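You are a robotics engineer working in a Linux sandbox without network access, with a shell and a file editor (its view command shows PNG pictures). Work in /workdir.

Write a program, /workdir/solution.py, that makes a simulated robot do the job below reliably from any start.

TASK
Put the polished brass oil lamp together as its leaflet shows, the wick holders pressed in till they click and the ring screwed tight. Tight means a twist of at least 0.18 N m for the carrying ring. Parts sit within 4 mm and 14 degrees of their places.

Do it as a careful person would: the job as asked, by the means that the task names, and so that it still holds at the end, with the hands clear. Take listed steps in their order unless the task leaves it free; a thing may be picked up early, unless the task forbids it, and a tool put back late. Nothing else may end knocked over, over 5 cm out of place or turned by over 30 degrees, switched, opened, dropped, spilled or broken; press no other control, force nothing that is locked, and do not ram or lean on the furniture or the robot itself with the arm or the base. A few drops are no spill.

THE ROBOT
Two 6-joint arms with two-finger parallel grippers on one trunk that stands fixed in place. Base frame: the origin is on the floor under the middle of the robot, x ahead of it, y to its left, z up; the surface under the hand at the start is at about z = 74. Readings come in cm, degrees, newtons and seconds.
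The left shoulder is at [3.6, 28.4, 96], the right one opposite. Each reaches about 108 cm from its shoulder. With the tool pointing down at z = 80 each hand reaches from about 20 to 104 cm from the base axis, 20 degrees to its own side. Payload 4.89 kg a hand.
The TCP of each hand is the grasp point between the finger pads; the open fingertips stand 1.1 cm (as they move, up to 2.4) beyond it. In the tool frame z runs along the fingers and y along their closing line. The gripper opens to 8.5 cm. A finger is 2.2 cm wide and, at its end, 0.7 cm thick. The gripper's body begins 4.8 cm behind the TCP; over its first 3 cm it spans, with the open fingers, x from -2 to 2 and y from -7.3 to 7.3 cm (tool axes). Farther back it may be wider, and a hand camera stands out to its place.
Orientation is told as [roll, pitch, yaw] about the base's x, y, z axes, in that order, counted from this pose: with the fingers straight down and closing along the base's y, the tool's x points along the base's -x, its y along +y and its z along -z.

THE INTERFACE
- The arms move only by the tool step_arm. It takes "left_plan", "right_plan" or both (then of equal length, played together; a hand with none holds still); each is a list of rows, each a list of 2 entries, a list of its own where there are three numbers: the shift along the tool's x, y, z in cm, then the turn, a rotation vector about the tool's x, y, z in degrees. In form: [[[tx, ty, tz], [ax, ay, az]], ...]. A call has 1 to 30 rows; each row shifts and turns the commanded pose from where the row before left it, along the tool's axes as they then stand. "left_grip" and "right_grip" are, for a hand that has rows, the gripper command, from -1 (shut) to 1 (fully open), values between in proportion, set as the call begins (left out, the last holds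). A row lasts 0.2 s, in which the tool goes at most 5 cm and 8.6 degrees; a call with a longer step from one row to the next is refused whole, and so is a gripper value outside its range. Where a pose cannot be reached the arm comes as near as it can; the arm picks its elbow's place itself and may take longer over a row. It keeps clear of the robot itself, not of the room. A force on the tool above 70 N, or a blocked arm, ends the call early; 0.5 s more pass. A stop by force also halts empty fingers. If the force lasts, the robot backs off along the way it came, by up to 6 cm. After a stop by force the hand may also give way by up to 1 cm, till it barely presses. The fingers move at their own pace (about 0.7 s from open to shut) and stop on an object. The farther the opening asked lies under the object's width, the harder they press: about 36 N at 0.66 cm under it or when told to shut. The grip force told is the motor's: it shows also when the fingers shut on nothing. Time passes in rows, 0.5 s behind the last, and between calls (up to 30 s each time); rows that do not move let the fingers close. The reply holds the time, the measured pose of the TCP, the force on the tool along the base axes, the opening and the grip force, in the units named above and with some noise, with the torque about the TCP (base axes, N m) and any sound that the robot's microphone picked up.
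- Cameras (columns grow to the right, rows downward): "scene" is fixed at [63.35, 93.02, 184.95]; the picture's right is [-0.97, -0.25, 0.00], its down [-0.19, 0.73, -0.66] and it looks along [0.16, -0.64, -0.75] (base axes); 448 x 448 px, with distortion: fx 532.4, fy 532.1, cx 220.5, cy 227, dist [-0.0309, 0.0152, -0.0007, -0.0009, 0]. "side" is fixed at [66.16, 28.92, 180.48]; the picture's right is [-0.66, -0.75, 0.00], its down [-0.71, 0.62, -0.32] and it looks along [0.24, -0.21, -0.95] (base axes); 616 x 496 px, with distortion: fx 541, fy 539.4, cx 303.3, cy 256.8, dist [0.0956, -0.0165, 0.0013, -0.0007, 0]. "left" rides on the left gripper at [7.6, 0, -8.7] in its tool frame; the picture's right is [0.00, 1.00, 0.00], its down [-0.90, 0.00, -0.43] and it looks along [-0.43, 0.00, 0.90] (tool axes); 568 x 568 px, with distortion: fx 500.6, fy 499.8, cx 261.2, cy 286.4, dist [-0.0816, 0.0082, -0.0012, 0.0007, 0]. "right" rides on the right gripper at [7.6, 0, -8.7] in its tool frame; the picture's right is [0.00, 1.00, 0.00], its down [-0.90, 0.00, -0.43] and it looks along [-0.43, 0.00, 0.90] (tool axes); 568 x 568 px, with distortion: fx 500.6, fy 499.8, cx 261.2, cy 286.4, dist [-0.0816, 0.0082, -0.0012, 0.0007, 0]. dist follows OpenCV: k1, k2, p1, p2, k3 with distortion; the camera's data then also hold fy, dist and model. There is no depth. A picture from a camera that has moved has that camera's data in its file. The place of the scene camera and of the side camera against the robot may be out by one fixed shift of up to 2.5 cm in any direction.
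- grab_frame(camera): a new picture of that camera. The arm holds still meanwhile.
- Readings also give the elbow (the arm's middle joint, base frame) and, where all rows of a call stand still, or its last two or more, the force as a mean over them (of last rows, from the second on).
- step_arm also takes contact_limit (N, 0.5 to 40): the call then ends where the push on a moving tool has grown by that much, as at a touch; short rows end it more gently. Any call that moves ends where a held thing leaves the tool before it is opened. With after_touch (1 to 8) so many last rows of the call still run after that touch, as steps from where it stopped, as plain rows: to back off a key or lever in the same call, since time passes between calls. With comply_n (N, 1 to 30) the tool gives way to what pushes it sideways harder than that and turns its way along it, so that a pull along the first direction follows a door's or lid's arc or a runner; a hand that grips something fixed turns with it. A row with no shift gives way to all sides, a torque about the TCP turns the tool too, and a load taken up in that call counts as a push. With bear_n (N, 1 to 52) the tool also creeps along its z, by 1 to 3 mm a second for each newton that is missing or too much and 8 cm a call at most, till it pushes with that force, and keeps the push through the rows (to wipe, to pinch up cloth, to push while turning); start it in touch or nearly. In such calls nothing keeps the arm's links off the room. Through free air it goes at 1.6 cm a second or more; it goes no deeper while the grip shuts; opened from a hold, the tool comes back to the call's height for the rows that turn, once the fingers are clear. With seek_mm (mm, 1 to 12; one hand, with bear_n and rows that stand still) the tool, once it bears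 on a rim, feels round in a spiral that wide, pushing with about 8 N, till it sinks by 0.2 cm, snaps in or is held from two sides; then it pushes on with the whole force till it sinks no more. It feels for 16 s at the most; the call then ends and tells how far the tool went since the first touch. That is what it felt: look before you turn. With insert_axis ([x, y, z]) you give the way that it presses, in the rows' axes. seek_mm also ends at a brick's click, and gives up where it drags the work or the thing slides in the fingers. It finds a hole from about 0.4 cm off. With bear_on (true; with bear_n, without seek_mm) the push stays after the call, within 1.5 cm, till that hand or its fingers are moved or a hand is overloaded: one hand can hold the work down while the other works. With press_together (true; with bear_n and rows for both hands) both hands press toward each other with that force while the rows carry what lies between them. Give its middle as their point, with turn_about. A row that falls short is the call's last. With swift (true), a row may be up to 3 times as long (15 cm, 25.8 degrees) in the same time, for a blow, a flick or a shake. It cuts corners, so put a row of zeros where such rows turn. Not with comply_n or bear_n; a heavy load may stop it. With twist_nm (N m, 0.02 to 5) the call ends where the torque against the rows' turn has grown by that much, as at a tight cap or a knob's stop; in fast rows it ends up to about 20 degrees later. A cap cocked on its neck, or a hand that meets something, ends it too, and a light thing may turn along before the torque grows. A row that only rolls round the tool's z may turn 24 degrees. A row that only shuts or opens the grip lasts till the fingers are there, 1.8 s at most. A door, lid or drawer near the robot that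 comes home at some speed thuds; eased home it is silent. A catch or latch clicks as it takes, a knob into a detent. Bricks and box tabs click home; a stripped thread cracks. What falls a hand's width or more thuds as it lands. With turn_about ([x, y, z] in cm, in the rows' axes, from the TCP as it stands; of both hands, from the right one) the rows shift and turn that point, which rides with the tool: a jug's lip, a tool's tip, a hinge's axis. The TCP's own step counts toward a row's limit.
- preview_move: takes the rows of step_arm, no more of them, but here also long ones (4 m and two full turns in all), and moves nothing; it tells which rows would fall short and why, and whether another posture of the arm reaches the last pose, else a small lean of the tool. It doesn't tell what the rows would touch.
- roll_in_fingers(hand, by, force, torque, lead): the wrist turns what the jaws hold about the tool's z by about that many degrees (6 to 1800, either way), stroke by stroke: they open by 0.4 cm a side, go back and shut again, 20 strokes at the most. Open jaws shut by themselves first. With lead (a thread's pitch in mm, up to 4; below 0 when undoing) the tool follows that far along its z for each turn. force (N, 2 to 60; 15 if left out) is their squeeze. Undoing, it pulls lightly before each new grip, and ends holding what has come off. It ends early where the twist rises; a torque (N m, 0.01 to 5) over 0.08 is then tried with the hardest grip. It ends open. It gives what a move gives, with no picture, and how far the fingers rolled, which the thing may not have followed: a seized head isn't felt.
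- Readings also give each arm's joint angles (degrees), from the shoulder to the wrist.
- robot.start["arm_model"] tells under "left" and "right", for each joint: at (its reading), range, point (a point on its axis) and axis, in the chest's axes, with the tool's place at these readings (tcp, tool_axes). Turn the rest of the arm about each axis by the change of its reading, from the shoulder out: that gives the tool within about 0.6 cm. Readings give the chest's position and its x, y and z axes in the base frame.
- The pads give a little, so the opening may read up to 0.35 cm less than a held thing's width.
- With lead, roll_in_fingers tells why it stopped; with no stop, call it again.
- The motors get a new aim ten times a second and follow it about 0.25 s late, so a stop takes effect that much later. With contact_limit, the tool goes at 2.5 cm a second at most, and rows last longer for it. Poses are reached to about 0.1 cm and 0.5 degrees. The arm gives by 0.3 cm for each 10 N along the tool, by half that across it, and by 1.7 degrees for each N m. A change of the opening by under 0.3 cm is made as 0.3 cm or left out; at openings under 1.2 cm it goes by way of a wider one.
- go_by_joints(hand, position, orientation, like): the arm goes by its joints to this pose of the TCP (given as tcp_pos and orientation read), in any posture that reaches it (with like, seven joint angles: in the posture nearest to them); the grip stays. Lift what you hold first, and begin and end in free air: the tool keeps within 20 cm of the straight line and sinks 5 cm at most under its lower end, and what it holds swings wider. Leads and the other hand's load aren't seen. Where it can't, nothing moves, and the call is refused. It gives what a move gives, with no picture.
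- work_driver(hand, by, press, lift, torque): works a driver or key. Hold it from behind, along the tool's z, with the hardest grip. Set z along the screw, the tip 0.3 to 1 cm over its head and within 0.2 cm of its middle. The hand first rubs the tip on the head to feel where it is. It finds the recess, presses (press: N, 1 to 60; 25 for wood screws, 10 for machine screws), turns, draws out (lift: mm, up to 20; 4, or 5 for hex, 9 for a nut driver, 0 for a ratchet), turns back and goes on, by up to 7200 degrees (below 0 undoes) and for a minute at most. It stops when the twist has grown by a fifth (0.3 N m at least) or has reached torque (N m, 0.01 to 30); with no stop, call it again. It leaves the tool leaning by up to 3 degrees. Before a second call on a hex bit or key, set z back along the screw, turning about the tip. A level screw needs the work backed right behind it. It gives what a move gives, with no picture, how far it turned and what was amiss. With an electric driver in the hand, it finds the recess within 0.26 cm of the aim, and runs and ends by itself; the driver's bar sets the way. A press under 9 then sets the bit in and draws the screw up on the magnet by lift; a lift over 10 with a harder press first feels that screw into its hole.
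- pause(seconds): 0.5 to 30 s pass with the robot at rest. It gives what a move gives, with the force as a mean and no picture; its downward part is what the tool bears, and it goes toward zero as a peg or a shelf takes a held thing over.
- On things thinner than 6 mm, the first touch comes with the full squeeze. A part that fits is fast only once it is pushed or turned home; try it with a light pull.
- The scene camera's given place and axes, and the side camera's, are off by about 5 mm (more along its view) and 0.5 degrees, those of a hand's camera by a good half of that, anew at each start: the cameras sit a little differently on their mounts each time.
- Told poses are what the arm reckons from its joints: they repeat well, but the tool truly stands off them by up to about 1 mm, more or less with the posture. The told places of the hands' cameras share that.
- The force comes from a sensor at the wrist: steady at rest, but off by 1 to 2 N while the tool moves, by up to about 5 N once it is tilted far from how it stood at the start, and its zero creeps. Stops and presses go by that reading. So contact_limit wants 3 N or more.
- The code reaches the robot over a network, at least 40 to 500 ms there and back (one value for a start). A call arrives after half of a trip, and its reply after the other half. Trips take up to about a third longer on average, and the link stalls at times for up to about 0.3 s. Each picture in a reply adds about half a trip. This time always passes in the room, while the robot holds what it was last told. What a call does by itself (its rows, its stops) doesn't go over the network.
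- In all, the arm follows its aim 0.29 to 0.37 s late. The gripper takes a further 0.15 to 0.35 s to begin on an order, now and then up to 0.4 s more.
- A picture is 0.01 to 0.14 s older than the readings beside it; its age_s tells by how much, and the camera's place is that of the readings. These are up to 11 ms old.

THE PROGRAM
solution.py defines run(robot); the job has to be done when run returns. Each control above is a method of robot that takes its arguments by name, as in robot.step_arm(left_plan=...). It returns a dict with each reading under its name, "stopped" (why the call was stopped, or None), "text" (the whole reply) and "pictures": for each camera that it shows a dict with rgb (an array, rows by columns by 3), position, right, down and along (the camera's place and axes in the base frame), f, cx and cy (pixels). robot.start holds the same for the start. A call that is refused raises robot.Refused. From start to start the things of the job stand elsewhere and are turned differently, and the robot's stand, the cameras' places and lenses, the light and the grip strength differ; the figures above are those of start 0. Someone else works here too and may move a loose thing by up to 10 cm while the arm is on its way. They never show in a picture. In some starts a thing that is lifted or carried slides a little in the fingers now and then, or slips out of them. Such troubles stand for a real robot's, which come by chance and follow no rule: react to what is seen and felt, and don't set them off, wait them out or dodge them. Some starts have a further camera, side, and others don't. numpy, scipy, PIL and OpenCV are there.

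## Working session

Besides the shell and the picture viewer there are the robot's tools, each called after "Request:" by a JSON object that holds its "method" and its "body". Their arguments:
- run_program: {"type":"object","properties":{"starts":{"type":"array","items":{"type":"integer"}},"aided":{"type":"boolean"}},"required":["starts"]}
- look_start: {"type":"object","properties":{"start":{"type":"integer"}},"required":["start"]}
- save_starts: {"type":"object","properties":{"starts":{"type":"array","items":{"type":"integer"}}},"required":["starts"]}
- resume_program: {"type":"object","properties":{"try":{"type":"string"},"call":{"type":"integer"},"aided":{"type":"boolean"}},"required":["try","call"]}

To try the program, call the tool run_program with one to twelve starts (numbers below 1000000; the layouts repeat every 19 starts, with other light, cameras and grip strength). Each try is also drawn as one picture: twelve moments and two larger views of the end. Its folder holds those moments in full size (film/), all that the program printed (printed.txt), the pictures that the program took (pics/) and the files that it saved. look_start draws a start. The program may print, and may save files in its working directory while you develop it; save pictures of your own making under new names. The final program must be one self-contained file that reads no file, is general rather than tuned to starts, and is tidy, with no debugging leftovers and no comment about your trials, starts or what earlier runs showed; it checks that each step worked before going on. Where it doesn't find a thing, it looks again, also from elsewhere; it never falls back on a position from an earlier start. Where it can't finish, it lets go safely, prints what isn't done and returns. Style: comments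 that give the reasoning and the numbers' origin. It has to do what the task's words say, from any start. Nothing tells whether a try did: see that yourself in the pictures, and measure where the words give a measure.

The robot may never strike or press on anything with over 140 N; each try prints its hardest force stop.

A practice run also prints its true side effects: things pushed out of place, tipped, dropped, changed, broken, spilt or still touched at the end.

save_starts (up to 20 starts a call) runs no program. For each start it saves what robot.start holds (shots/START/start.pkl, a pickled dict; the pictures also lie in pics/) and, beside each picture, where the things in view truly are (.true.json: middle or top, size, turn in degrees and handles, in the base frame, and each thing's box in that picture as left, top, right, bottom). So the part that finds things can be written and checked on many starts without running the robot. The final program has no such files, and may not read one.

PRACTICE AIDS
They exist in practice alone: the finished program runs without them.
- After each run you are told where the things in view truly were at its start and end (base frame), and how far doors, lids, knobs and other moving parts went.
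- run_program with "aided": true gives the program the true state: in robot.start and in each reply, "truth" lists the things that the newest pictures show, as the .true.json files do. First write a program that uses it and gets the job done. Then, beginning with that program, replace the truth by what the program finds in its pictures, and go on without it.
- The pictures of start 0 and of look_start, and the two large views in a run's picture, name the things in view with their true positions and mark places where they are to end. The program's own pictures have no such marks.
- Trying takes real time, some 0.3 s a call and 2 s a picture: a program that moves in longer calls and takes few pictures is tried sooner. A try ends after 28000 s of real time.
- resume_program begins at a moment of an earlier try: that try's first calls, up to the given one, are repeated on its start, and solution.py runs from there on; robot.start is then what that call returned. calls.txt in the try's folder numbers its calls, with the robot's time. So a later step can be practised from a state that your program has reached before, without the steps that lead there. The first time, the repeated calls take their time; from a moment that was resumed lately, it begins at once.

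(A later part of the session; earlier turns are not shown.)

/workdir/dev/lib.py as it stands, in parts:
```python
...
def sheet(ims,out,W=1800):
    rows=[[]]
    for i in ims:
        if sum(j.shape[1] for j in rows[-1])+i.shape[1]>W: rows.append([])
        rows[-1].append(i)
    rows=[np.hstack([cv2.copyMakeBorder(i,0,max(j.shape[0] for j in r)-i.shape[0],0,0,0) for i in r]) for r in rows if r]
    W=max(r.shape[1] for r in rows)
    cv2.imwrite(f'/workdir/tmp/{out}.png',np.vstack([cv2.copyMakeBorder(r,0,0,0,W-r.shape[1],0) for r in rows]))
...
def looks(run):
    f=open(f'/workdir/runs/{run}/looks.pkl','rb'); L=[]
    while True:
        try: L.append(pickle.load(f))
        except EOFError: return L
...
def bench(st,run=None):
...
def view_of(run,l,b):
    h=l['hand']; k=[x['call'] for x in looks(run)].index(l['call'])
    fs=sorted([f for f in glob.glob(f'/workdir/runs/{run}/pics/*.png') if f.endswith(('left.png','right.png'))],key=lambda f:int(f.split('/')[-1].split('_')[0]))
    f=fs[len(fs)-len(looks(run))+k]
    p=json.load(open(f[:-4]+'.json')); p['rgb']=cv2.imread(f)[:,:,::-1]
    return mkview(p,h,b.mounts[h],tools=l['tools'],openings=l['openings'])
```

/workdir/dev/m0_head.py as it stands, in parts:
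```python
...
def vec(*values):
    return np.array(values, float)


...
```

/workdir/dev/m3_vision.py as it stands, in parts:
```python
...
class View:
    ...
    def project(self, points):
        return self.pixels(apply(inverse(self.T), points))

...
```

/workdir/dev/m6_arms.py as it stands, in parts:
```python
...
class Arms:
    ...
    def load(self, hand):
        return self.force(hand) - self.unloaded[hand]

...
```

```bash
cd /workdir/runs; for s in 102 104 106; do echo == $s; awk '/turn 12/{f=1} f{print; n++} n>62{exit}' 015_start$s/log.txt | cut -c1-190 | awk '{ if ($1=="#") print; else print $1,$2,$4,$(NF-3),$(NF-2),$(NF-1),$NF}' | tr '\n' ';' ; echo; done; grep -n -B3 "turn 12" 015_start102/log.txt | cut -c1-400; cat 015_start102/printed.txt | tail -30 | cut -c1-300
```

```text
== 102
#   turn 12 stopped in row 7 (left hand): the torque grew by the amount  -0.03 [-0.3 -0.6 -0.1] [0.04, -0.06, -0.12] -3.5;244 506.1 2 [0.03, -0.12, 0.17] 3.92;245 507.0 1 [0.07, -0.11, 0.13] 3.92;246 507.9 1 [-0.01, -0.08, 0.13] 3.92;247 508.8 1 [-0.04, -0.08, 0.11] 3.92;#   twist 0.123 -7.3 ;248 509.8 2 [0.05, -0.03, 0.22] 3.92;249 510.7 1 [0.03, -0.12, 0.16] 3.92;250 511.6 1 [0.04, -0.05, 0.13] 3.92;251 512.5 1 [-0.02, -0.1, 0.12] 3.92;#   twist 0.137 -11.3 ;252 513.6 2 [-0.08, 0.02, 0.25] 3.92;253 514.5 1 [-0.06, 0.01, 0.23] 3.92;254 515.3 1 [-0.06, -0.01, 0.17] 3.92;255 516.2 1 [-0.03, -0.07, 0.16] 3.92;#   twist 0.187 -15.2 ;256 517.3 2 [-0.04, -0.1, 0.3] 3.92;257 518.2 1 [0.04, -0.11, 0.24] 3.92;258 519.1 1 [-0.08, -0.02, 0.23] 3.92;259 520.0 1 [0.02, -0.16, 0.18] 3.92;#   twist 0.217 -19.4 ;260 521.1 2 [0.02, -0.04, 0.31] 3.92;261 522.0 1 [-0.02, -0.07, 0.29] 3.92;262 522.8 1 [-0.03, -0.03, 0.23] 3.92;263 523.7 1 [0.02, -0.05, 0.19] 3.92;#   twist 0.237 -23.2 ;264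 524.8 2 [-0.07, -0.05, 0.41] 3.92;265 525.7 1 [-0.05, -0.07, 0.32] 3.92;266 526.7 1 [-0.07, -0.08, 0.25] 3.92;267 527.5 1 [-0.09, -0.06, 0.22] 3.92;#   twist 0.263 -27.1 ;268 528.6 2 [-0.04, -0.08, 0.43] 3.92;269 529.5 1 [-0.06, -0.12, 0.34] 3.92;270 530.4 1 [0.03, -0.05, 0.25] 3.92;271 531.3 1 [-0.01, 0.03, 0.23] 3.92;#   twist 0.273 -31.2 ;272 532.4 2 [-0.02, -0.02, 0.51] 3.92;273 533.3 1 [-0.06, -0.02, 0.43] 3.92;274 534.2 1 [-0.06, -0.04, 0.35] 3.92;275 535.1 1 [-0.08, -0.06, 0.31] 3.92;#   twist 0.363 -35.0 ;276 536.8 1 [-0.11, -0.05, 0.02] 6.21;277 537.9 2 [0.04, -0.08, 0.0] 6.21;278 picture  278 picture left 278 picture left;#   seated carrying ring [ 0.   -0.   -0.07] 0.99 164;#   == state carrying ring at call 278;#   CARRY wick holder left grip 0 h126 l-12 > h-48 l78 2.8 [67.85  4.47 74.75] [85.17 13.85 86.98];279 550.7 30 [-0.01, -0.08, 0.01] 3.67;280 552.4 5 [0.09, -0.09, 0.04] 3.67;281 picture  281 picture left 281 picture left;#   seen wick holder [ 0.07 -0.03  0.  ] 0.94 78;282 554.9 4 [-0.09, -0.03, -0.01] 3.67;283 556.6 5 [-0.04, 0.05, 0.0] 3.67;#   down None [-0.02 -0.01  0.01];284 558.1 1 [-0.07, -0.05, 0.01] 1.49;285 559.0 1 [-0.02, -0.04, 0.02] 1.49;286 560.7 5 [0.04, 0.02, -0.02] 1.49;287 picture HELD 0.05 0.02] tilt -0;#   held 1.49 [0.01 0.01 0.02] [ 0.55  0.05 -0.  ] (0.5729166666666666, 96);288 567.9 30 [0.08, -0.04, 0.02] 1.49;289 571.8 16 [0.3, 0.17, 0.01] 1.49;290 573.1 3 [0.26, 0.12, 0.01] 1.49;291 579.1 26 [0.08, 0.13, 0.05] 8.53;
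== 104
#   turn 12 stopped in row 8 (left hand): the torque grew by the amount  -0.17 [-0.2 -0.9  0.7] [0.04, 0.06, 0.09] -6.0;242 544.0 2 [0.07, 0.07, 0.42] 3.72;243 545.2 1 [0.07, 0.1, 0.3] 3.72;244 546.3 1 [0.03, 0.09, 0.24] 3.72;245 547.5 1 [-0.02, 0.09, 0.21] 3.72;#   twist 0.25 -9.0 ;246 548.9 2 [-0.11, 0.03, 0.47] 3.72;247 550.0 1 [-0.11, 0.11, 0.37] 3.72;248 551.2 1 [-0.08, 0.05, 0.28] 3.72;249 552.4 1 [-0.08, 0.02, 0.25] 3.72;#   twist 0.3 -12.7 ;250 553.7 2 [0.03, 0.1, 0.51] 3.72;251 555.0 1 [-0.02, 0.11, 0.38] 3.72;252 556.1 1 [-0.02, 0.07, 0.32] 3.72;253 557.3 1 [0.03, 0.03, 0.23] 3.72;#   twist 0.31 -16.7 ;254 559.1 1 [0.0, 0.08, 0.0] 6.21;255 560.4 2 [-0.03, 0.14, 0.01] 6.21;256 picture  256 picture left 256 picture left;#   seated carrying ring [0. 0. 0.] 0.22 165;257 563.8 8 [-0.1, 0.0, -0.08] 8.52;258 picture  258 picture left 258 picture left;#   seated carrying ring [ 0.    0.   -0.01] 0.66 96;#   == state carrying ring at call 258;#   CARRY wick holder left grip 0 h-110 l-8 > h-46 l82 2.2 [64.57 -5.41 74.76] [85.    8.93 87.01];259 573.7 14 [-0.03, 0.1, 0.01] 3.69;260 picture  260 picture left 260 picture left;#   seen wick holder [-0.07  0.11  0.  ] 0.95 77;261 576.9 4 [-0.03, 0.06, 0.02] 3.69;262 578.7 4 [-0.03, 0.06, 0.02] 3.69;#   down None [ 0.   -0.01  0.04];263 580.5 1 [0.01, 0.12, 0.03] 1.47;264 581.7 1 [0.01, 0.1, 0.04] 1.47;265 583.6 5 [-0.05, 0.07, 0.01] 1.47;266 picture HELD 0.01 0.06] tilt +0;#   swept 0.05 [-0.11 -0.   -0.02] [-0.01  8.39  0.15] 0.7916666666666666 (0.8152173913043478, 92);#   held 1.47 [-0.07 -0.01 -0.  ] [ 0.81 -0.01  0.01] (0.7916666666666666, 96);267 591.4 30 [-0.13, -0.31, 0.18] 1.47;268 593.8 7 [-0.08, -0.23, 0.24] 1.47;269 595.2 2 [-0.09, -0.24, 0.17] 1.47;270 601.1 24 [-0.07, 0.28, -0.06] 8.52;271 picture HELD 0.03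 0.09] tilt -0;272 picture  272 picture left 272 picture left;#   lined [ 0.17 -0.13  0.08] [ 0.24  0.25 -1.14] [array([ 0.2, -0.4, -0. ,  0.1, -0.1,  0. ]), array([0.6, 0.6, 0. , 0.4, 0.3, 0.2])] [array([ 0.78, 96.  ]), array([  0.73, 228.  ]), array(;273 604.4 4 [-0.1, -0.25, 0.19] 1.47;274 606.3 5 [-0.07, -0.22, 0.2] 1.47;275 610.6 18 17 (left hand): TOUCH;#   lowered [-0.04  0.06  0.14] [ 0.1 -0.2  1.3];276 612.4 1 [-0.1, -0.26, 0.15] 3.75;277 613.5 1 [-0.16, -0.32, 0.13] 3.75;278 615.4 1 [-0.18, -0.27, 0.06] 2.37;279 617.0 3 [-0.09, -0.23, 0.15] 2.37;280 618.7 1 [-0.12, -0.25, 0.14] 0.57;281 620.0 1 [-0.1, -0.25, 0.16] 0.57;#   press [0.02 0.04 0.34] [ 0.07  0.03 -0.06] 0.57 ;282 621.7 4 [-0.15, -0.27, 0.17] 0.57;#   press [-0.    0.05  0.31] [0.23 0.02 6.16] 0.57 ;283 623.5 4 [-0.19, -0.32, 0.13] 0.57;#   press [-0.02  0.07  0.3 ] [ 0.77  0.14 10.67] 0.57 ;284 625.2 4 [-0.24, -0.38, 0.16] 0.57;#   press [-0.03  0.11  0.3 ] [ 1.45  0.   17.2 ] 0.57 ;285 627.0 4 [-0.28, -0.41, 0.18] 0.57;#   press [0.02 0.02 0.21] [-0.56 -0.4  20.89] 0.57 ;
== 106
#   turn 12 stopped in row 6 (left hand): the torque grew by the amount  -0.1 [0.6 0.8 1. ] [0.12, -0.02, -0.11] 4.9;287 651.4 2 [0.05, -0.04, 0.16] 3.88;288 652.5 1 [0.02, -0.02, 0.12] 3.88;289 653.6 1 [0.03, 0.0, 0.1] 3.88;290 654.8 1 [0.04, 0.0, 0.07] 3.88;#   twist 0.097 1.8 ;291 656.1 2 [0.02, -0.08, 0.18] 3.88;292 657.2 1 [0.01, -0.08, 0.14] 3.88;293 658.3 1 [0.06, -0.03, 0.11] 3.88;294 659.5 1 [0.05, -0.04, 0.1] 3.88;#   twist 0.117 -2.2 ;295 660.8 2 [0.06, -0.06, 0.2] 3.88;296 661.9 1 [0.02, -0.08, 0.16] 3.88;297 663.0 1 [0.01, -0.05, 0.12] 3.88;298 664.2 1 [0.03, -0.05, 0.1] 3.88;#   twist 0.127 -6.0 ;299 665.5 2 [0.04, -0.04, 0.24] 3.88;300 666.6 1 [-0.01, -0.03, 0.19] 3.88;301 667.8 1 [0.0, -0.05, 0.14] 3.88;302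 668.9 1 [0.07, -0.09, 0.11] 3.88;#   twist 0.147 -10.3 ;303 670.4 2 [0.05, -0.08, 0.27] 3.88;304 671.5 1 [-0.01, -0.07, 0.22] 3.88;305 672.6 1 [0.03, -0.1, 0.16] 3.88;306 673.8 1 [-0.01, -0.08, 0.13] 3.88;#   twist 0.17 -14.1 ;307 675.1 2 [0.18, -0.12, 0.28] 3.88;308 676.3 1 [-0.12, -0.02, 0.23] 3.88;309 677.4 1 [-0.27, 0.12, 0.21] 3.88;310 678.5 1 [0.16, -0.19, 0.14] 3.88;#   twist 0.193 -18.1 ;311 679.8 2 [-0.25, 0.16, 0.33] 3.88;312 681.0 1 [0.29, -0.19, 0.12] 3.88;313 682.1 1 [0.32, -0.24, 0.11] 3.88;314 683.3 1 [-0.2, 0.15, 0.14] 3.88;#   twist 0.123 -21.9 ;315 684.6 2 [-0.04, -0.01, 0.4] 3.88;316 685.8 1 [0.28, -0.25, 0.18] 3.88;317 686.9 1 [-0.28, 0.14, 0.27] 3.88;318 688.2 1 [0.09, -0.13, 0.19] 3.88;#   twist 0.213 -25.8 ;319 689.6 2 [-0.13, 0.0, 0.48] 3.88;320 690.7 1 [0.16, -0.22, 0.25] 3.88;321 691.9 1 [0.08, -0.07, 0.22] 3.88;322 693.0 1 [-0.25, 0.13, 0.24] 3.88;#   twist 0.237 -29.8 ;323 694.3 2 [0.01, -0.05, 0.51] 3.88;324 695.5 1 [0.09, -0.07, 0.36] 3.88;325 696.6 1 [-0.03, -0.01, 0.34] 3.88;326 697.7 1 [-0.18, 0.09, 0.26] 3.88;#   twist 0.32 -33.9 ;327 699.3 1 [0.03, -0.05, 0.01] 6.24;328 700.7 2 [0.01, -0.02, 0.01] 6.24;329 picture  329 picture left 329 picture left;#   seated carrying ring [-0.   -0.04 -0.02] 1.0 200;#   == state carrying ring at call 329;#   CARRY wick holder right grip 0 h69 l-12 > h46 l78 2.4 [ 65.61 -18.63  74.76] [90.14  1.2  87.04];330 713.8 17 [0.06, -0.02, -0.03] 3.72;331 picture  331 picture right 331 picture right;#   seen wick holder [0.02 0.08 0.  ] 0.96 79;332 716.9 4 [0.07, -0.07, 0.0] 3.72;333 718.6 4 [0.02, -0.07, -0.01] 3.72;#   down None [0.01 0.01 0.01];
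307-241 501.9 L 1 {'grip': -1.0} [80.96, 9.98, 96.76] h66 l0 F [-2.66, 0.34, 0.03] [-0.07, -0.11, 0.03] 3.92  
308-242 502.8 L 1  [80.96, 9.98, 96.76] h66 l0 F [-3.65, -0.24, 0.01] [-0.08, -0.15, 0.01] 3.92  
309-243 505.0 L 13 {'twist_nm': 0.1, 'bear_n': 3} [81.02, 10.05, 96.73] h-17 l0 F [-0.5, 0.4, -0.2] [0.04, -0.06, -0.12] 3.92 stopped in row 7 (left hand): the torque grew by the amount asked; the commanded pose is now the measured one 
310:#   turn 12 stopped in row 7 (left hand): the torque grew by the amount  -0.03 [-0.3 -0.6 -0.1] [0.04, -0.06, -0.12] -3.5
394 wick holder: no free way for the left hand
484 all on, t = 967.3
```

```bash
cd /workdir/runs; ls 015_start101; cat 015_start101/printed.txt | cut -c1-250; tail -40 015_start101/log.txt | cut -c1-330
```

```text
calls.txt
film
film.png
log.txt
looks.pkl
pics
printed.txt
solution.py
state_102.pkl
state_38.pkl
state_60.pkl
state_82.pkl
109 oil font: stopped in row 5 (right hand): the held thing left the tool; the commanded pose is now the measured one
112 Stopped: the right hand fell short of its goal. Not done: oil font, font lid, carrying ring, wick holder, wick holder, wick holder, wick holder, lamp shade, lamp shade.
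86 178.6 L 4 {'contact_limit': 5} [91.5, 41.33, 76.84] h89 l-28 F [-0.3, -1.3, -1.6] [0.07, -0.05, 0.08] 4.47  
#   down None [-0.   -0.05 -0.07]
87 180.2 L 1 {'grip': -1.0} [91.49, 41.34, 76.84] h89 l-28 F [-0.34, -1.18, -1.58] [0.04, -0.06, 0.09] 2.49  
88 181.2 L 1  [91.49, 41.34, 76.84] h89 l-28 F [-0.51, -1.05, -1.63] [0.07, -0.06, 0.07] 2.49  
89 183.0 L 5  [91.49, 41.34, 81.85] h89 l-28 F [-0.1, -0.4, -3.2] [-0.07, -0.01, 0.03] 2.49  
90 picture left HELD shade bracket [-0.03  0.04  0.12] tilt +0
#   held 2.49 [-0.03  0.01  0.11] [ 0.07 -0.17 -0.03] (0.8713450292397661, 513)
91 188.3 L 20  [81.12, 5.67, 97.36] h89 l-28 F [0.1, -0.7, -2.5] [0.01, 0.01, 0.05] 2.49  
92 189.7 L 3  [81.05, 5.71, 96.27] h89 l-28 F [-0.1, -0.6, -2.9] [-0.05, -0.02, 0.07] 2.49  
93 191.6 R 5 {'grip': 1.0} [74.74, -5.7, 108.39] h60 l24 F [-0.3, -1.1, 0.4] [0.11, -0.03, 0.01] 8.52  
94 picture right HELD shade bracket [-0.05  0.    0.17] tilt +0
95 picture left HELD shade bracket [-0.05  0.    0.27] tilt +0
#   lined [-0.07 -0.02  0.06] [ 0.14 -0.12 -0.03] [array([-0. ,  0.6, -0.4,  0.2,  0. , -0. ]), array([ 0.2,  0.1, -0.8,  0.4,  0.4,  0.2])] [array([  0.86, 309.  ]), array([0., 0.]), array([  0.99, 134.  ]), array([  1., 123.])]
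96 194.5 L 5  [80.93, 5.7, 96.47] h89 l-28 F [-0.2, -0.6, -3.1] [-0.05, -0.04, 0.06] 2.49  
97 199.8 L 22 {'contact_limit': 5} [80.94, 5.72, 93.16] h89 l-28 F [-0.2, -0.3, -2.1] [-0.03, -0.03, 0.07] 2.49  
98 203.4 L 14 {'contact_limit': 5} [80.95, 5.66, 86.54] h89 l-27 F [-0.1, -0.8, -2.7] [0.01, -0.02, 0.06] 2.49  
99 206.4 L 12 {'contact_limit': 5} [80.95, 5.72, 85.83] h89 l-28 F [0.1, -1.4, -1.1] [-0.04, -0.01, 0.05] 2.49 stopped in row 12 (left hand): TOUCH 
#   lowered [-0.02  0.02  0.04] [ 0.3 -0.8  2. ]
100 208.0 L 1 {'grip': 0.08} [80.96, 5.72, 85.83] h89 l-28 F [0.01, -0.66, -1.61] [-0.01, 0.0, 0.05] 4.56  
101 210.0 L 6  [80.97, 5.76, 97.36] h89 l-28 F [0.0, -0.7, -2.3] [-0.04, 0.0, 0.04] 4.56  
102 picture left
#   seated shade bracket [-0.   -0.    0.04] 1.0 167
#   == state shade bracket at call 102
#   CARRY oil font right grip 0 h-19 l32 > h-1 l32 1.3 [ 72.19 -41.02  75.92] [80.93  5.06 84.53]
103 214.6 R 16 {'grip': 0.88} [71.72, -40.83, 81.85] h-19 l32 F [0.5, 1.0, -1.5] [-0.16, -0.03, -0.08] 8.04  
104 picture right
#   seen oil font [-0.09  0.1   0.  ] 0.9 965
105 217.5 R 4 {'contact_limit': 6} [71.7, -40.83, 77.75] h-19 l32 F [0.1, 0.4, -1.4] [-0.09, -0.07, -0.02] 8.04  
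106 219.3 R 5 {'contact_limit': 5} [71.68, -40.75, 76.94] h-20 l32 F [0.2, 0.7, -1.8] [-0.15, -0.08, -0.04] 8.04  
#   down None [-0.01  0.03  0.03]
107 221.4 R 1 {'grip': -1.0} [71.67, -40.75, 76.96] h-19 l32 F [0.38, 0.73, -1.08] [-0.04, 0.01, 0.0] 5.76  
108 222.4 R 1  [71.67, -40.75, 76.96] h-19 l32 F [0.37, 0.68, -0.99] [-0.1, -0.03, -0.03] 5.76  
109 224.5 R 5  [71.67, -40.76, 81.97] h-19 l32 F [0.4, 0.3, -1.4] [-0.08, -0.03, -0.05] 1.29 stopped in row 5 (right hand): the held thing left the tool; the commanded pose is now the measured one 
# oil font: stopped in row 5 (right hand): the held thing left the tool; the commanded pose is now the measured one
110 225.7 R 2  [71.8, -40.79, 80.02] h-19 l33 F [-3.6, 0.1, 26.2] [0.13, -0.5, -0.1] 0.0  
111 228.3 R 1 {'grip': 0.88} [71.8, -40.81, 80.06] h-19 l33 F [0.23, 0.75, -1.64] [-0.12, -0.06, -0.07] 8.01  
112 229.6 R 2  [71.79, -40.84, 81.5] h-19 l32 F [-0.5, 0.4, -1.5] [-0.1, -0.15, -0.05] 8.01  
# Stopped: the right hand fell short of its goal. Not done: oil font, font lid, carrying ring, wick holder, wick holder, wick holder, wick holder, lamp shade, lamp shade.
113 234.6 L 21  [47.91, 52.01, 105.95] h0 l0 F [0.0, 0.2, -0.1] [0.0, -0.01, 0.0] 4.56  
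114 238.0 R 13  [48.02, -51.95, 106.16] h-0 l0 F [-1.0, 0.0, -0.8] [0.01, -0.11, -0.02] 8.01  
```

```bash
cd /workdir/runs; cat 015_start105/printed.txt | cut -c1-250; grep -n "CARRY wick" 015_start105/log.txt | cut -c1-200; awk '/CARRY wick/{n++} n>=2' 015_start105/log.txt | tail -120 | head -70 | cut -c1-260
```

```text
40 wick holder: it is not where it was
316 wick holder: stopped in row 8 (right hand): the held thing left the tool; the commanded pose is now the measured one
566 Stopped: the wick holder is nowhere to be seen. Not done: wick holder, lamp shade, lamp shade.
40:#   CARRY wick holder left grip 0 h17 l44 > h0 l44 3.5 [98.87  9.23 74.71] [80.45  2.   74.71]
47:#   CARRY wick holder left grip 0 h33 l12 > h-30 l12 3.5 [97.66 18.73 74.71] [80.66  2.78 74.71]
397:#   CARRY wick holder right grip 0 h36 l-12 > h48 l78 2.2 [ 66.4  -18.96  74.71] [90.11 11.2  86.97]
576:#   CARRY wick holder right grip 0 h-77 l-12 > h48 l78 3.2 [66.25 26.74 74.71] [90.11 11.2  86.97]
633:#   CARRY wick holder right grip 0 h24 l-0 > h150 l0 3.7 [ 80.03 -27.9   74.71] [66.66 12.78 74.71]
655:#   CARRY wick holder left grip 0 h-30 l-12 > h-43 l78 2.3 [68.   12.   74.71] [89.77 19.   86.9 ]
704:#   CARRY wick holder left grip 0 h-30 l16 > h-60 l16 3.7 [82.    2.   74.71] [85.22 -2.66 74.71]
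726:#   CARRY wick holder right grip 0 h-60 l-8 > h32 l82 1.9 [86.   -4.   74.71] [82.2  10.76 86.99]
491 picture right
#   lined [-0.18 -0.04 -0.05] [ 0.42 -0.52 -0.02] [array([ 0.2, -0.4, -0.6, -0.2,  0.2,  0. ]), array([-1.1, -0.4, -1.1,  0.4, -0.3,  0.3])] [array([ 0.76, 78.  ]), array([  0.77, 346.  ]), array([ 0.2, 15. ]), array([  0.81, 150.  ])]
492 1111.6 R 5  [80.43, 9.67, 90.83] h32 l83 F [-3.3, 0.2, -0.8] [0.12, -0.19, -0.33] 1.47  
493 1114.4 R 19 {'contact_limit': 5} [80.38, 9.65, 90.32] h32 l83 F [-3.0, 0.1, 0.4] [0.13, -0.19, -0.28] 1.47 stopped in row 11 (right hand): TOUCH 
#   lowered [-0.03 -0.02  0.89] [ 0.3 -0.1  1.2]
494 1121.2 R 2 {'bear_n': 7, 'seek_mm': 4, 'insert_axis': [0.9914448613738104, -0.006603703821430662, 0.13035903478970934]} [80.62, 9.71, 89.61] h33 l83 F [-3.44, 0.06, 5.66] [0.14, -0.21, -0.3] 1.47 stopped in row 2 (right hand): it sank and bears again, or i
#   felt [0.21 0.04 0.18] stopped in row 2 (right hand): it sank and bears again, or is held from two sides; the commanded pose is now the measured one
495 1122.7 R 1 {'grip': -0.13} [80.62, 9.71, 89.6] h33 l83 F [-3.31, 0.23, -0.15] [0.13, -0.18, -0.32] 3.74  
496 1123.7 R 1  [80.63, 9.71, 91.08] h33 l83 F [-3.1, -0.1, -1.2] [0.18, -0.26, -0.3] 3.74  
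497 1125.4 R 1 {'grip': -0.44} [80.95, 10.03, 91.42] h33 l78 F [-3.0, 0.3, -0.5] [0.11, -0.22, -0.32] 2.45  
498 1126.6 R 2  [80.96, 10.0, 90.86] h33 l78 F [-2.8, -0.1, 0.1] [0.07, -0.13, -0.24] 2.45  
499 1128.2 R 1 {'grip': -1.0} [80.96, 10.01, 90.86] h33 l78 F [-2.9, -0.25, -0.1] [0.13, -0.19, -0.25] 0.56  
500 1129.3 R 1  [80.96, 10.01, 90.86] h33 l78 F [-2.86, -0.29, 0.11] [0.12, -0.19, -0.26] 0.56  
#   press [-0.02 -0.02  0.37] [-0.06 -0.19  0.01] 0.56 
501 1130.9 R 4  [81.0, 10.02, 90.85] h33 l78 F [-3.25, -0.68, 5.3] [0.18, -0.27, -0.24] 0.56  
#   press [ 0.02 -0.01  0.36] [-0.45 -0.58  5.2 ] 0.56 
502 1132.5 R 4  [80.99, 10.02, 90.84] h33 l78 F [-3.04, -0.6, 8.49] [0.19, -0.27, -0.22] 0.56  
#   press [ 0.01 -0.01  0.35] [-0.24 -0.5   8.39] 0.56 
503 1134.2 R 4  [80.96, 10.01, 90.82] h33 l79 F [-2.88, -0.62, 12.77] [0.19, -0.31, -0.27] 0.56  
#   press [-0.02 -0.02  0.33] [-0.08 -0.52 12.67] 0.56 
504 1135.8 R 4  [80.94, 10.0, 90.81] h33 l79 F [-2.9, -0.6, 16.04] [0.22, -0.34, -0.21] 0.56  
#   press [-0.04 -0.03  0.32] [-0.1  -0.5  15.94] 0.56 
505 1137.4 R 4  [80.97, 9.99, 90.64] h33 l79 F [-2.05, -0.19, 18.96] [0.21, -0.4, -0.33] 0.56  ['heard: snap']
#   press [-0.01 -0.04  0.15] [ 0.75 -0.09 18.86] 0.56 heard: snap
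506 1139.0 R 4  [80.98, 9.99, 90.65] h33 l79 F [-2.47, 0.31, 12.73] [0.22, -0.41, -0.32] 0.56  
#   eased [ 0.   -0.04  0.16] [ 0.33  0.41 12.63]
507 1140.7 R 4  [80.98, 10.0, 90.66] h32 l79 F [-4.31, -2.04, 7.96] [0.17, -0.35, -0.35] 0.56  
#   eased [ 0.   -0.03  0.17] [-1.51 -1.94  7.86]
508 1142.3 R 4  [80.99, 10.0, 90.66] h33 l78 F [-2.9, 0.21, 5.07] [0.17, -0.32, -0.32] 0.56  
#   eased [ 0.01 -0.03  0.17] [-0.1   0.31  4.97]
509 1144.1 R 1 {'grip': -0.44} [80.98, 10.0, 90.66] h33 l78 F [-3.24, 0.14, -0.25] [0.1, -0.19, -0.29] 2.42  
510 1145.3 R 2  [80.98, 9.98, 92.82] h33 l78 F [-3.2, 0.1, -0.7] [0.12, -0.24, -0.33] 2.42  
511 picture right OFF wick holder [ 9.36 24.22 12.24] tilt -90 true [72.7, -13.5, 76.2] t90 y125.0
#   seated wick holder [ 0.01 -0.02  0.01] 0.73 59
#   == state wick holder at call 511
512 1150.2 R 18 {'grip': 1.0} [56.67, -18.93, 99.43] h0 l2 F [0.6, 0.5, -0.5] [-0.05, 0.1, -0.03] 8.5  
513 picture right
#   seated wick holder [0. 0. 0.] 0.0 0
514 1153.7 R 10 {'grip': 1.0} [63.05, -28.21, 99.05] h70 l2 F [-0.2, 0.4, -0.2] [-0.08, -0.03, -0.02] 8.5  
515 picture right
#   seated wick holder [0. 0. 0.] 0.0 0
516 1159.2 R 20 {'grip': 1.0} [63.14, -9.56, 99.14] h-70 l2 F [-0.4, -0.1, 0.1] [0.03, -0.06, -0.03] 8.5  
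517 picture right
#   seated wick holder [0. 0. 0.] 0.0 0
518 1161.6 R 5 {'grip': 1.0} [61.81, -16.3, 99.23] h-35 l3 F [-0.2, -0.2, -0.7] [0.03, -0.01, -0.01] 8.5  
519 picture right
#   seated wick holder [0. 0. 0.] 0.0 0
520 1164.3 L 7 {'grip': 1.0} [61.85, 5.67, 99.11] h-35 l2 F [-0.5, -0.2, 0.0] [0.02, -0.08, 0.04] 8.5  
521 picture left
#   seated wick holder [0. 0. 0.] 0.0 0
522 1167.1 R 7 {'grip': 1.0} [61.85, -38.36, 99.11] h-35 l2 F [0.2, 0.1, -0.1] [-0.01, 0.04, -0.02] 8.5  
523 picture right
#   seated wick holder [0. 0. 0.] 0.0 0
524 1170.9 R 12 {'grip': 1.0} [86.99, -16.44, 98.97] h-35 l2 F [0.1, 0.0, 0.1] [0.0, 0.02, -0.01] 8.5  
525 picture right
#   seated wick holder [0. 0. 0.] 0.0 0
526 1175.7 L 18  [48.05, 52.0, 106.1] h0 l-0 F [-0.3, -0.5, 0.1] [0.07, -0.06, 0.02] 8.5  
527 1178.0 R 7 {'grip': 1.0} [80.39, 2.58, 96.58] h-10 l14 F [-0.3, -0.4, 0.0] [0.04, -0.06, -0.01] 8.5  
528 picture right
#   seated wick holder [0. 0. 0.] 0.0 0
529 1182.0 R 13 {'grip': 1.0} [86.9, -38.32, 98.96] h-35 l2 F [-0.1, 0.1, -0.2] [-0.01, 0.0, -0.01] 8.5  
530 picture right
#   seated wick holder [0. 0. 0.] 0.0 0
531 1185.3 L 10 {'grip': 1.0} [61.84, 27.64, 99.13] h-35 l2 F [-0.4, 0.1, 0.1] [-0.03, -0.08, 0.04] 8.5  
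532 picture left
#   seated wick holder [0. 0. 0.] 0.0 4
533 1188.5 L 9 {'grip': 1.0} [86.96, 27.83, 99.12] h-35 l2 F [-0.8, -0.4, 0.4] [0.04, -0.12, 0.05] 8.5  
534 picture left
#   seated wick holder [0. 0. 0.] 0.0 20
535 1192.3 L 11 {'grip': 1.0} [61.88, 49.66, 99.08] h-35 l2 F [-0.3, -0.2, -0.2] [0.05, -0.09, 0.04] 8.5  
```

```bash
cd /workdir/runs; for f in 0*/log.txt; do grep -H -B1 -A6 "left the tool" $f | grep -v "^--" | grep "left the tool\|UNKNOWN\|picture.*true" | grep -v "txt:#" | sed 's/log.txt//; s/the commanded pose.*one//; s/F \[[^]]*\] \[[^]]*\]//' | cut -c1-230; done; sed -n 397,412p 015_start105/log.txt | cut -c1-220
```

```text
011_start3/:45 88.9 L 5  [74.11, 33.58, 82.09] h1 l40  0.0 stopped in row 5 (left hand): the held thing left the tool;  
011_start3/-49 picture left ['UNKNOWN baluster [73.1, 38.3, 75.7] t98 y17.0']
011_start3/:181 391.6 L 5  [69.84, 24.04, 81.54] h1 l-48  0.0 stopped in row 5 (left hand): the held thing left the tool;  
011_start3/-185 picture left ['UNKNOWN carrying ring [70.6, 25.2, 74.9] t103 y105.0']
011_start3/:194 415.9 L 28  [71.15, 25.91, 89.65] h16 l-56  0.0 stopped in row 4 (left hand): the held thing left the tool;  
011_start3/-198 picture left ['UNKNOWN carrying ring [68.7, 25.1, 76.7] t0 y102.0']
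012_start3/:577 1148.8 R 5  [84.23, -24.19, 87.65] h0 l32  0.0 stopped in row 5 (right hand): the held thing left the tool;  
012_start3/-581 picture right OFF lamp shade [-3.88 41.89  8.91] tilt +0 true [85.0, -24.2, 78.6] t0 y-90.0
013_start3/:427 853.9 R 5  [82.3, -15.59, 81.77] h-15 l-12  0.0 stopped in row 5 (right hand): the held thing left the tool;  
013_start3/-431 picture right OFF wick holder [-7.1   8.08 -0.03] tilt +0 true [82.1, -15.5, 74.8] t90 y75.0
015_start101/:109 224.5 R 5  [71.67, -40.76, 81.97] h-19 l32  1.29 stopped in row 5 (right hand): the held thing left the tool;  
015_start105/:316 712.7 R 30  [67.38, -18.25, 104.53] h36 l-12  0.0 stopped in row 8 (right hand): the held thing left the tool;  ['heard: thud']
015_start105/-320 picture right OFF wick holder [  7.33 -14.4   -1.49] tilt +0 true [72.7, -13.5, 76.2] t90 y125.0
015_start106/:112 245.7 L 5  [101.05, 50.65, 81.78] h12 l36  0.0 stopped in row 5 (left hand): the held thing left the tool;  
015_start106/-116 picture left UNKNOWN shade bracket [101.5, 51.3, 74.7] t0 y-170.0
015_start106/:170 370.2 L 17  [81.0, 21.31, 101.28] h-5 l4  0.0 stopped in row 10 (left hand): the held thing left the tool;  ['heard: thud']
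015_start106/-174 picture left UNKNOWN font lid [82.1, 25.4, 76.1] t0 y-77.0
015_start107/:278 552.4 L 4 {'twist_nm': 0.1, 'bear_n': 3} [80.97, 5.02, 96.47] h-100 l0  0.72 stopped in row 4 (left hand): the held thing left the tool;  
015_start107/:462 795.2 L 2  [80.7, 4.32, 97.11] h54 l-0  1.0 stopped in row 2 (left hand): the held thing left the tool;  
015_start107/:478 811.8 L 11 {'twist_nm': 0.1, 'bear_n': 3} [80.55, 4.59, 97.12] h-4 l-1  0.0 stopped in row 4 (left hand): the held thing left the tool;  
#   CARRY wick holder right grip 0 h36 l-12 > h48 l78 2.2 [ 66.4  -18.96  74.71] [90.11 11.2  86.97]
307 695.5 R 18 {'grip': -0.13} [67.28, -18.28, 81.74] h35 l-12 F [-0.2, -0.4, 0.3] [0.08, -0.04, -0.01] 3.67  
308 picture right
#   seen wick holder [0.1  0.09 0.  ] 0.99 78
309 698.5 R 4 {'contact_limit': 6} [67.49, -18.24, 77.5] h36 l-12 F [-0.1, 0.2, 0.8] [0.0, -0.02, 0.0] 3.67  
310 700.2 R 4 {'contact_limit': 5} [67.39, -18.19, 76.77] h36 l-12 F [0.3, 0.0, 0.8] [0.01, 0.04, -0.01] 3.67  
#   down None [-0.04  0.01  0.05]
311 701.8 R 1 {'grip': -1.0} [67.38, -18.18, 76.78] h36 l-12 F [0.12, -0.11, 0.7] [0.01, 0.05, -0.01] 1.47  
312 702.9 R 1  [67.38, -18.18, 76.78] h36 l-12 F [0.12, -0.12, 0.77] [0.02, 0.02, -0.01] 1.47  
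313 704.7 R 5  [67.4, -18.2, 81.8] h36 l-12 F [-0.5, -0.5, -0.4] [0.06, -0.07, -0.02] 1.47  
314 picture right HELD wick holder [ 0.01  0.03 -0.08] tilt +0
#   held 1.47 [ 0.02  0.03 -0.01] [ 0.63 -0.08  0.  ] (0.7959183673469388, 98)
315 710.3 L 21  [47.97, 51.93, 106.02] h-0 l-0 F [-0.7, -0.4, 0.0] [0.06, -0.08, 0.02] 6.19  
316 712.7 R 30  [67.38, -18.25, 104.53] h36 l-12 F [-0.7, -0.2, -0.3] [0.0, -0.07, -0.02] 0.0 stopped in row 8 (right hand): the held thing left the tool; the commanded pose is now the measured one ['heard: thud']
# wick holder: stopped in row 8 (right hand): the held thing left the tool; the commanded pose is now the measured one
317 714.4 R 1 {'grip': -0.13} [67.39, -18.26, 104.51] h36 l-12 F [-0.49, -0.5, -0.33] [0.04, -0.04, -0.02] 3.67  
```

```bash
cd /workdir; python3 -c "
import pickle
L=[]
f=open('runs/015_start104/looks.pkl','rb')
while True:
    try: L.append(pickle.load(f))
    except EOFError: break
t=L[-1]['truth']
print(type(t)); 
for q in (t['things'] if isinstance(t,dict) else t): print(q)
if isinstance(t,dict): print({k:v for k,v in t.items() if k!='things'})
" | cut -c1-330
```

```text
<class 'list'>
{'name': 'baluster', 'centre': [81.1, 4.9, 78.9], 'size': [3.5, 3.5, 4.6], 'yaw': -86.0, 'tilt': 0, 'foot_top_z': [76.6, 81.2]}
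{'name': 'drip pan', 'centre': [81.0, 4.9, 82.1], 'size': [12.4, 12.4, 1.8], 'yaw': -153.0, 'tilt': 0, 'foot_top_z': [81.2, 83.0]}
{'name': 'shade bracket', 'centre': [81.0, 4.9, 83.7], 'size': [16.5, 2.5, 1.4], 'yaw': 89.0, 'tilt': 0, 'foot_top_z': [83.0, 84.4]}
{'name': 'oil font', 'centre': [81.0, 5.0, 86.2], 'size': [9.9, 9.9, 3.6], 'yaw': 88.0, 'tilt': 0, 'foot_top_z': [84.4, 88.0]}
{'name': 'font lid', 'centre': [81.0, 5.0, 90.1], 'size': [4.9, 4.9, 4.2], 'yaw': 171.0, 'tilt': 0, 'foot_top_z': [88.0, 92.2]}
{'name': 'lamp shade', 'centre': [81.1, 12.5, 87.4], 'size': [0.8, 5.0, 8.7], 'yaw': -91.0, 'tilt': 0, 'foot_top_z': [83.1, 91.8]}
{'name': 'lamp shade', 'centre': [80.8, -2.7, 87.4], 'size': [0.8, 5.0, 8.7], 'yaw': -91.0, 'tilt': 0, 'foot_top_z': [83.1, 91.8]}
{'name': 'wick holder', 'centre': [77.1, 9.1, 88.5], 'size': [1.5, 1.5, 3.1], 'yaw': -166.0, 'tilt': 0, 'foot_top_z': [87.0, 90.1]}
{'name': 'wick holder', 'centre': [85.1, 8.9, 88.5], 'size': [1.5, 1.5, 3.1], 'yaw': 137.0, 'tilt': 0, 'foot_top_z': [87.0, 90.1]}
{'name': 'wick holder', 'centre': [76.8, 1.1, 88.5], 'size': [1.5, 1.5, 3.1], 'yaw': -148.0, 'tilt': 0, 'foot_top_z': [87.0, 90.1]}
{'name': 'wick holder', 'centre': [84.8, 0.9, 88.5], 'size': [1.5, 1.5, 3.1], 'yaw': -137.0, 'tilt': 0, 'foot_top_z': [87.0, 90.1]}
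{'name': 'carrying ring', 'centre': [81.0, 5.0, 94.9], 'size': [4.2, 2.6, 5.4], 'yaw': 36.0, 'tilt': 0, 'foot_top_z': [92.2, 97.6]}
{'name': 'lamp foot', 'centre': [81.0, 5.0, 83.5], 'size': [13.4, 13.4, 19.0], 'yaw': -90.0, 'tilt': 0, 'foot_top_z': [74.0, 93.0]}
{'name': 'oil lamp leaflet', 'centre': [103.3, -6.0, 87.3], 'size': [42.0, 19.3, 26.5], 'yaw': -89.0, 'tilt': 0, 'foot_top_z': [74.0, 100.5]}
```

```bash
cd /workdir/runs; for s in 100 107; do echo == $s; awk '/turn 11/{f=1} f{print; n++} n>330{exit}' 015_start$s/log.txt | awk '{ if ($1=="#") {if ($2=="turn"||$2=="seated") printf "\n%s %s %s;", $2,$3,$4} else if ($2=="picture") {print substr($0,1,200)} else if ($4!=1) {match($0,/\] \[[^]]*\] [0-9.]+/); s=substr($0,RSTART,RLENGTH); n=split(s,a," "); match($0,/h-?[0-9]+/); printf "%s %s %s %s; ", $1, substr($0,RSTART,RLENGTH), a[n-1], a[n]} }' | head -c 3500; echo; done
```

```text
== 100

turn 11 None;260 h67 0.0] 5.2; 263 h-22 -0.16] 3.92; 
turn 12 stopped;264 h-24 0.19] 3.92; 268 h-28 0.22] 3.92; 272 h-32 0.27] 3.92; 276 h-36 0.28] 3.92; 280 h-40 0.34] 3.92; 284 h-44 0.35] 3.92; 288 h-48 0.44] 3.92; 292 h-52 0.46] 3.92; 296 h-56 0.38] 3.92; 300 h-60 0.28] 3.89; 304 h-64 0.19] 3.89; 308 h-68 0.09] 3.8; 312 h-114 -0.06] 0.68; 
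turn 13 None;314 h66 0.01] 5.17; 317 h0 0.03] 0.68; 318 h0 0.0] 0.68; 320 h0 -0.02] 1.93; 
== 107

turn 11 None;238 h63 0.0] 5.2; 241 h-32 -0.2] 3.92; 
turn 12 stopped;242 h-35 0.27] 3.92; 246 h-39 0.28] 3.92; 250 h-43 0.35] 3.92; 254 h-47 0.37] 3.92; 258 h-50 0.38] 3.92; 262 h-55 0.3] 3.88; 266 h-59 0.22] 3.88; 270 h-63 0.14] 3.8; 274 h-67 0.06] 3.76; 278 h-100 -0.06] 0.72; 
turn 13 stopped;279 h-103 0.08] 0.68; 283 h-107 0.14] 0.68; 287 h-111 0.13] 0.68; 291 h-115 0.16] 0.72; 295 h-118 0.18] 0.72; 299 h-122 0.22] 0.72; 303 h-126 0.26] 0.72; 307 h-130 0.3] 0.72; 311 h-134 0.33] 0.72; 315 h-138 0.41] 0.72; 319 h-142 0.45] 0.72; 324 h-143 -0.02] 6.2; 325 picture left

seated carrying ring;326 h-60 0.05] 8.48; 327 picture left

seated carrying ring;328 h35 -0.01] 8.48; 329 picture left

seated carrying ring;330 h-0 -0.03] 8.48; 331 picture left

seated carrying ring;332 h0 0.0] 8.48; 333 picture left UNKNOWN carrying ring [81.0, 5.0, 94.9] t0 y38.0

seated carrying ring;334 h-52 -0.01] 6.2; 335 picture left
336 h-52 0.02] 6.2; 337 h-52 0.01] 6.2; 340 h-52 0.01] 3.92; 341 picture left OFF baluster [-0.19  0.19 -4.97] tilt +0 true [81.1, 4.8, 83.9] t0 y-93.0 OFF drip pan [-0.08  0.18 -4.96] tilt +0 true [81.0, 4.8, 87.1] t0 y-144.0 OFF shade bracket [-0.08  0.18 -4.
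342 h-18 0.01] 3.92; 343 h-17 0.04] 3.92; 344 h45 -0.2] 8.52; 345 picture right OFF baluster [-0.09  0.09 -1.37] tilt +0 true [81.0, 4.9, 80.3] t0 y-59.0 OFF drip pan [-0.08  0.08 -1.36] tilt +0 true [81.0, 4.9, 83.5] t0 y-109.0 OFF shade bracket [-0.08  0.08 -1
346 picture left OFF oil font [-0.08  0.08 -1.35] tilt +0 true [81.0, 4.9, 87.6] t0 y-59.0 OFF font lid [-0.17  0.08 -1.37] tilt +0 true [81.1, 4.9, 91.5] t0 y-70.0
347 h-17 0.01] 3.92; 348 h0 -0.02] 8.52; 349 h-117 0.01] 3.92; 
turn 0 None;351 h63 0.0] 5.2; 354 h49 -0.28] 3.72; 
turn 1 stopped;355 h46 -0.04] 3.64; 359 h42 0.0] 0.68; 363 h38 0.05] 0.68; 367 h34 0.03] 0.68; 371 h30 0.05] 0.68; 375 h4 -0.09] 0.68; 
turn 2 stopped;376 h1 0.18] 0.68; 380 h-3 0.16] 0.68; 384 h-7 0.18] 0.68; 388 h-11 0.16] 0.68; 392 h-15 0.23] 0.68; 396 h-19 0.21] 0.68; 400 h-23 0.26] 0.68; 404 h-27 0.29] 0.68; 408 h-31 0.33] 0.72; 412 h-35 0.38] 0.72; 416 h-39 0.45] 0.72; 420 h-43 0.42] 0.72; 425 h-44 -0.02] 6.2; 426 picture left OFF shade bracket [-0.32  0.2   0.04] tilt +0 true [81.3, 4.8, 83.7] t0 y-171.0 OFF oil font [-0.31  0.2   0.05] tilt +0 true [81.3, 4.8, 86.2] t0 y-172.0 OFF carrying ring [-0.3   0.

seated carrying ring;427 h-60 -0.01] 8.52; 428 picture left

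seated carrying ring;429 h35 0.0] 8.52; 430 picture left

seated carrying ring;431 h0 -0.01] 8.52; 432 picture left

seated carrying ring;433 h0 -0.02] 8.52; 434 picture left UNKNOWN carrying ring [81.3, 4.7, 94.9] t0 y-41.0

seated carrying ring;435 h47 -0.01] 6.2; 436 picture left
437 h49 0.0] 6.2; 438 h49 -0.01] 6.2; 439 h49 0.0] 6.2; 442 h49 -0.01] 3.92; 443 picture left OFF baluster [-0.32  0.21 -4.97] tilt +0 true [81.3, 4.8, 83.9] t0 y-171.0 OFF drip pan [-0.32  0.11 -4.96] tilt +0 true [81.3, 4.9, 87.1] t0 y138.0 OFF shade bracket [-0.32  0.1  -4.
444 h-17 -0.01] 3.92; 445 h-18 0.0] 3.92; 446 h45 -0.25] 8.52; 447 picture right OFF baluster [ 0.18  0.21 -1.37] tilt -1 true [80.8, 4.8, 80.3] t1 y122.0 OFF drip pan [ 0.08  0.11 -1.36] tilt -1 true [80.9, 4.9, 83.5] t1 y71.0 OFF shade bracket [ 0.08  0.2  -1.3
448 picture left HELD carrying ring [0.07 0.16 0.03] tilt -1
449 h-17 0.0] 3.92; 450 h-17 0.01] 3.92; 451 h0 0.0] 8.52; 452 h-117 0.06] 3.92; 
turn 0 None;454 h63 0.0] 5.2; 457 h62 -0.38] 3.88; 
turn 1 stopped;458 h59 0.19] 3.84; 462 h54 -0.15] 1.0; 466 h50 -0.1
```

```bash
cd /workdir/dev; cat > t_odd.py <<'E'
from lib import *
run='015_start105'; L=looks(run)
ims=[]
for l in L:
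    if l['call'] in (320,322,324):
        b=bench(l,run); v=view_of(run,l,b)
        uv=v.project(vec(72.7,-13.5,76.2)[None])[0].astype(int); print(l['call'],uv)
        sl=(slice(max(uv[1]-90,0),uv[1]+90),slice(max(uv[0]-120,0),uv[0]+120))
        a=v.rgb[sl][:,:,::-1]; g=np.clip((v.gold/v.light)[sl]*255+128,0,255).astype(np.uint8); y=np.clip((v.yellow/v.light)[sl]*200+50,0,255).astype(np.uint8)
        for i in (a,cv2.cvtColor(g,cv2.COLOR_GRAY2BGR),cv2.cvtColor(y,cv2.COLOR_GRAY2BGR)): ims.append(cv2.resize(np.ascontiguousarray(i[::-1,::-1]).astype(np.uint8),None,fx=2,fy=2))
sheet(ims,'odd',1450)
E
python3 t_odd.py
```

```text
320 [328 375]
322 [205 385]
324 [368 268]
```

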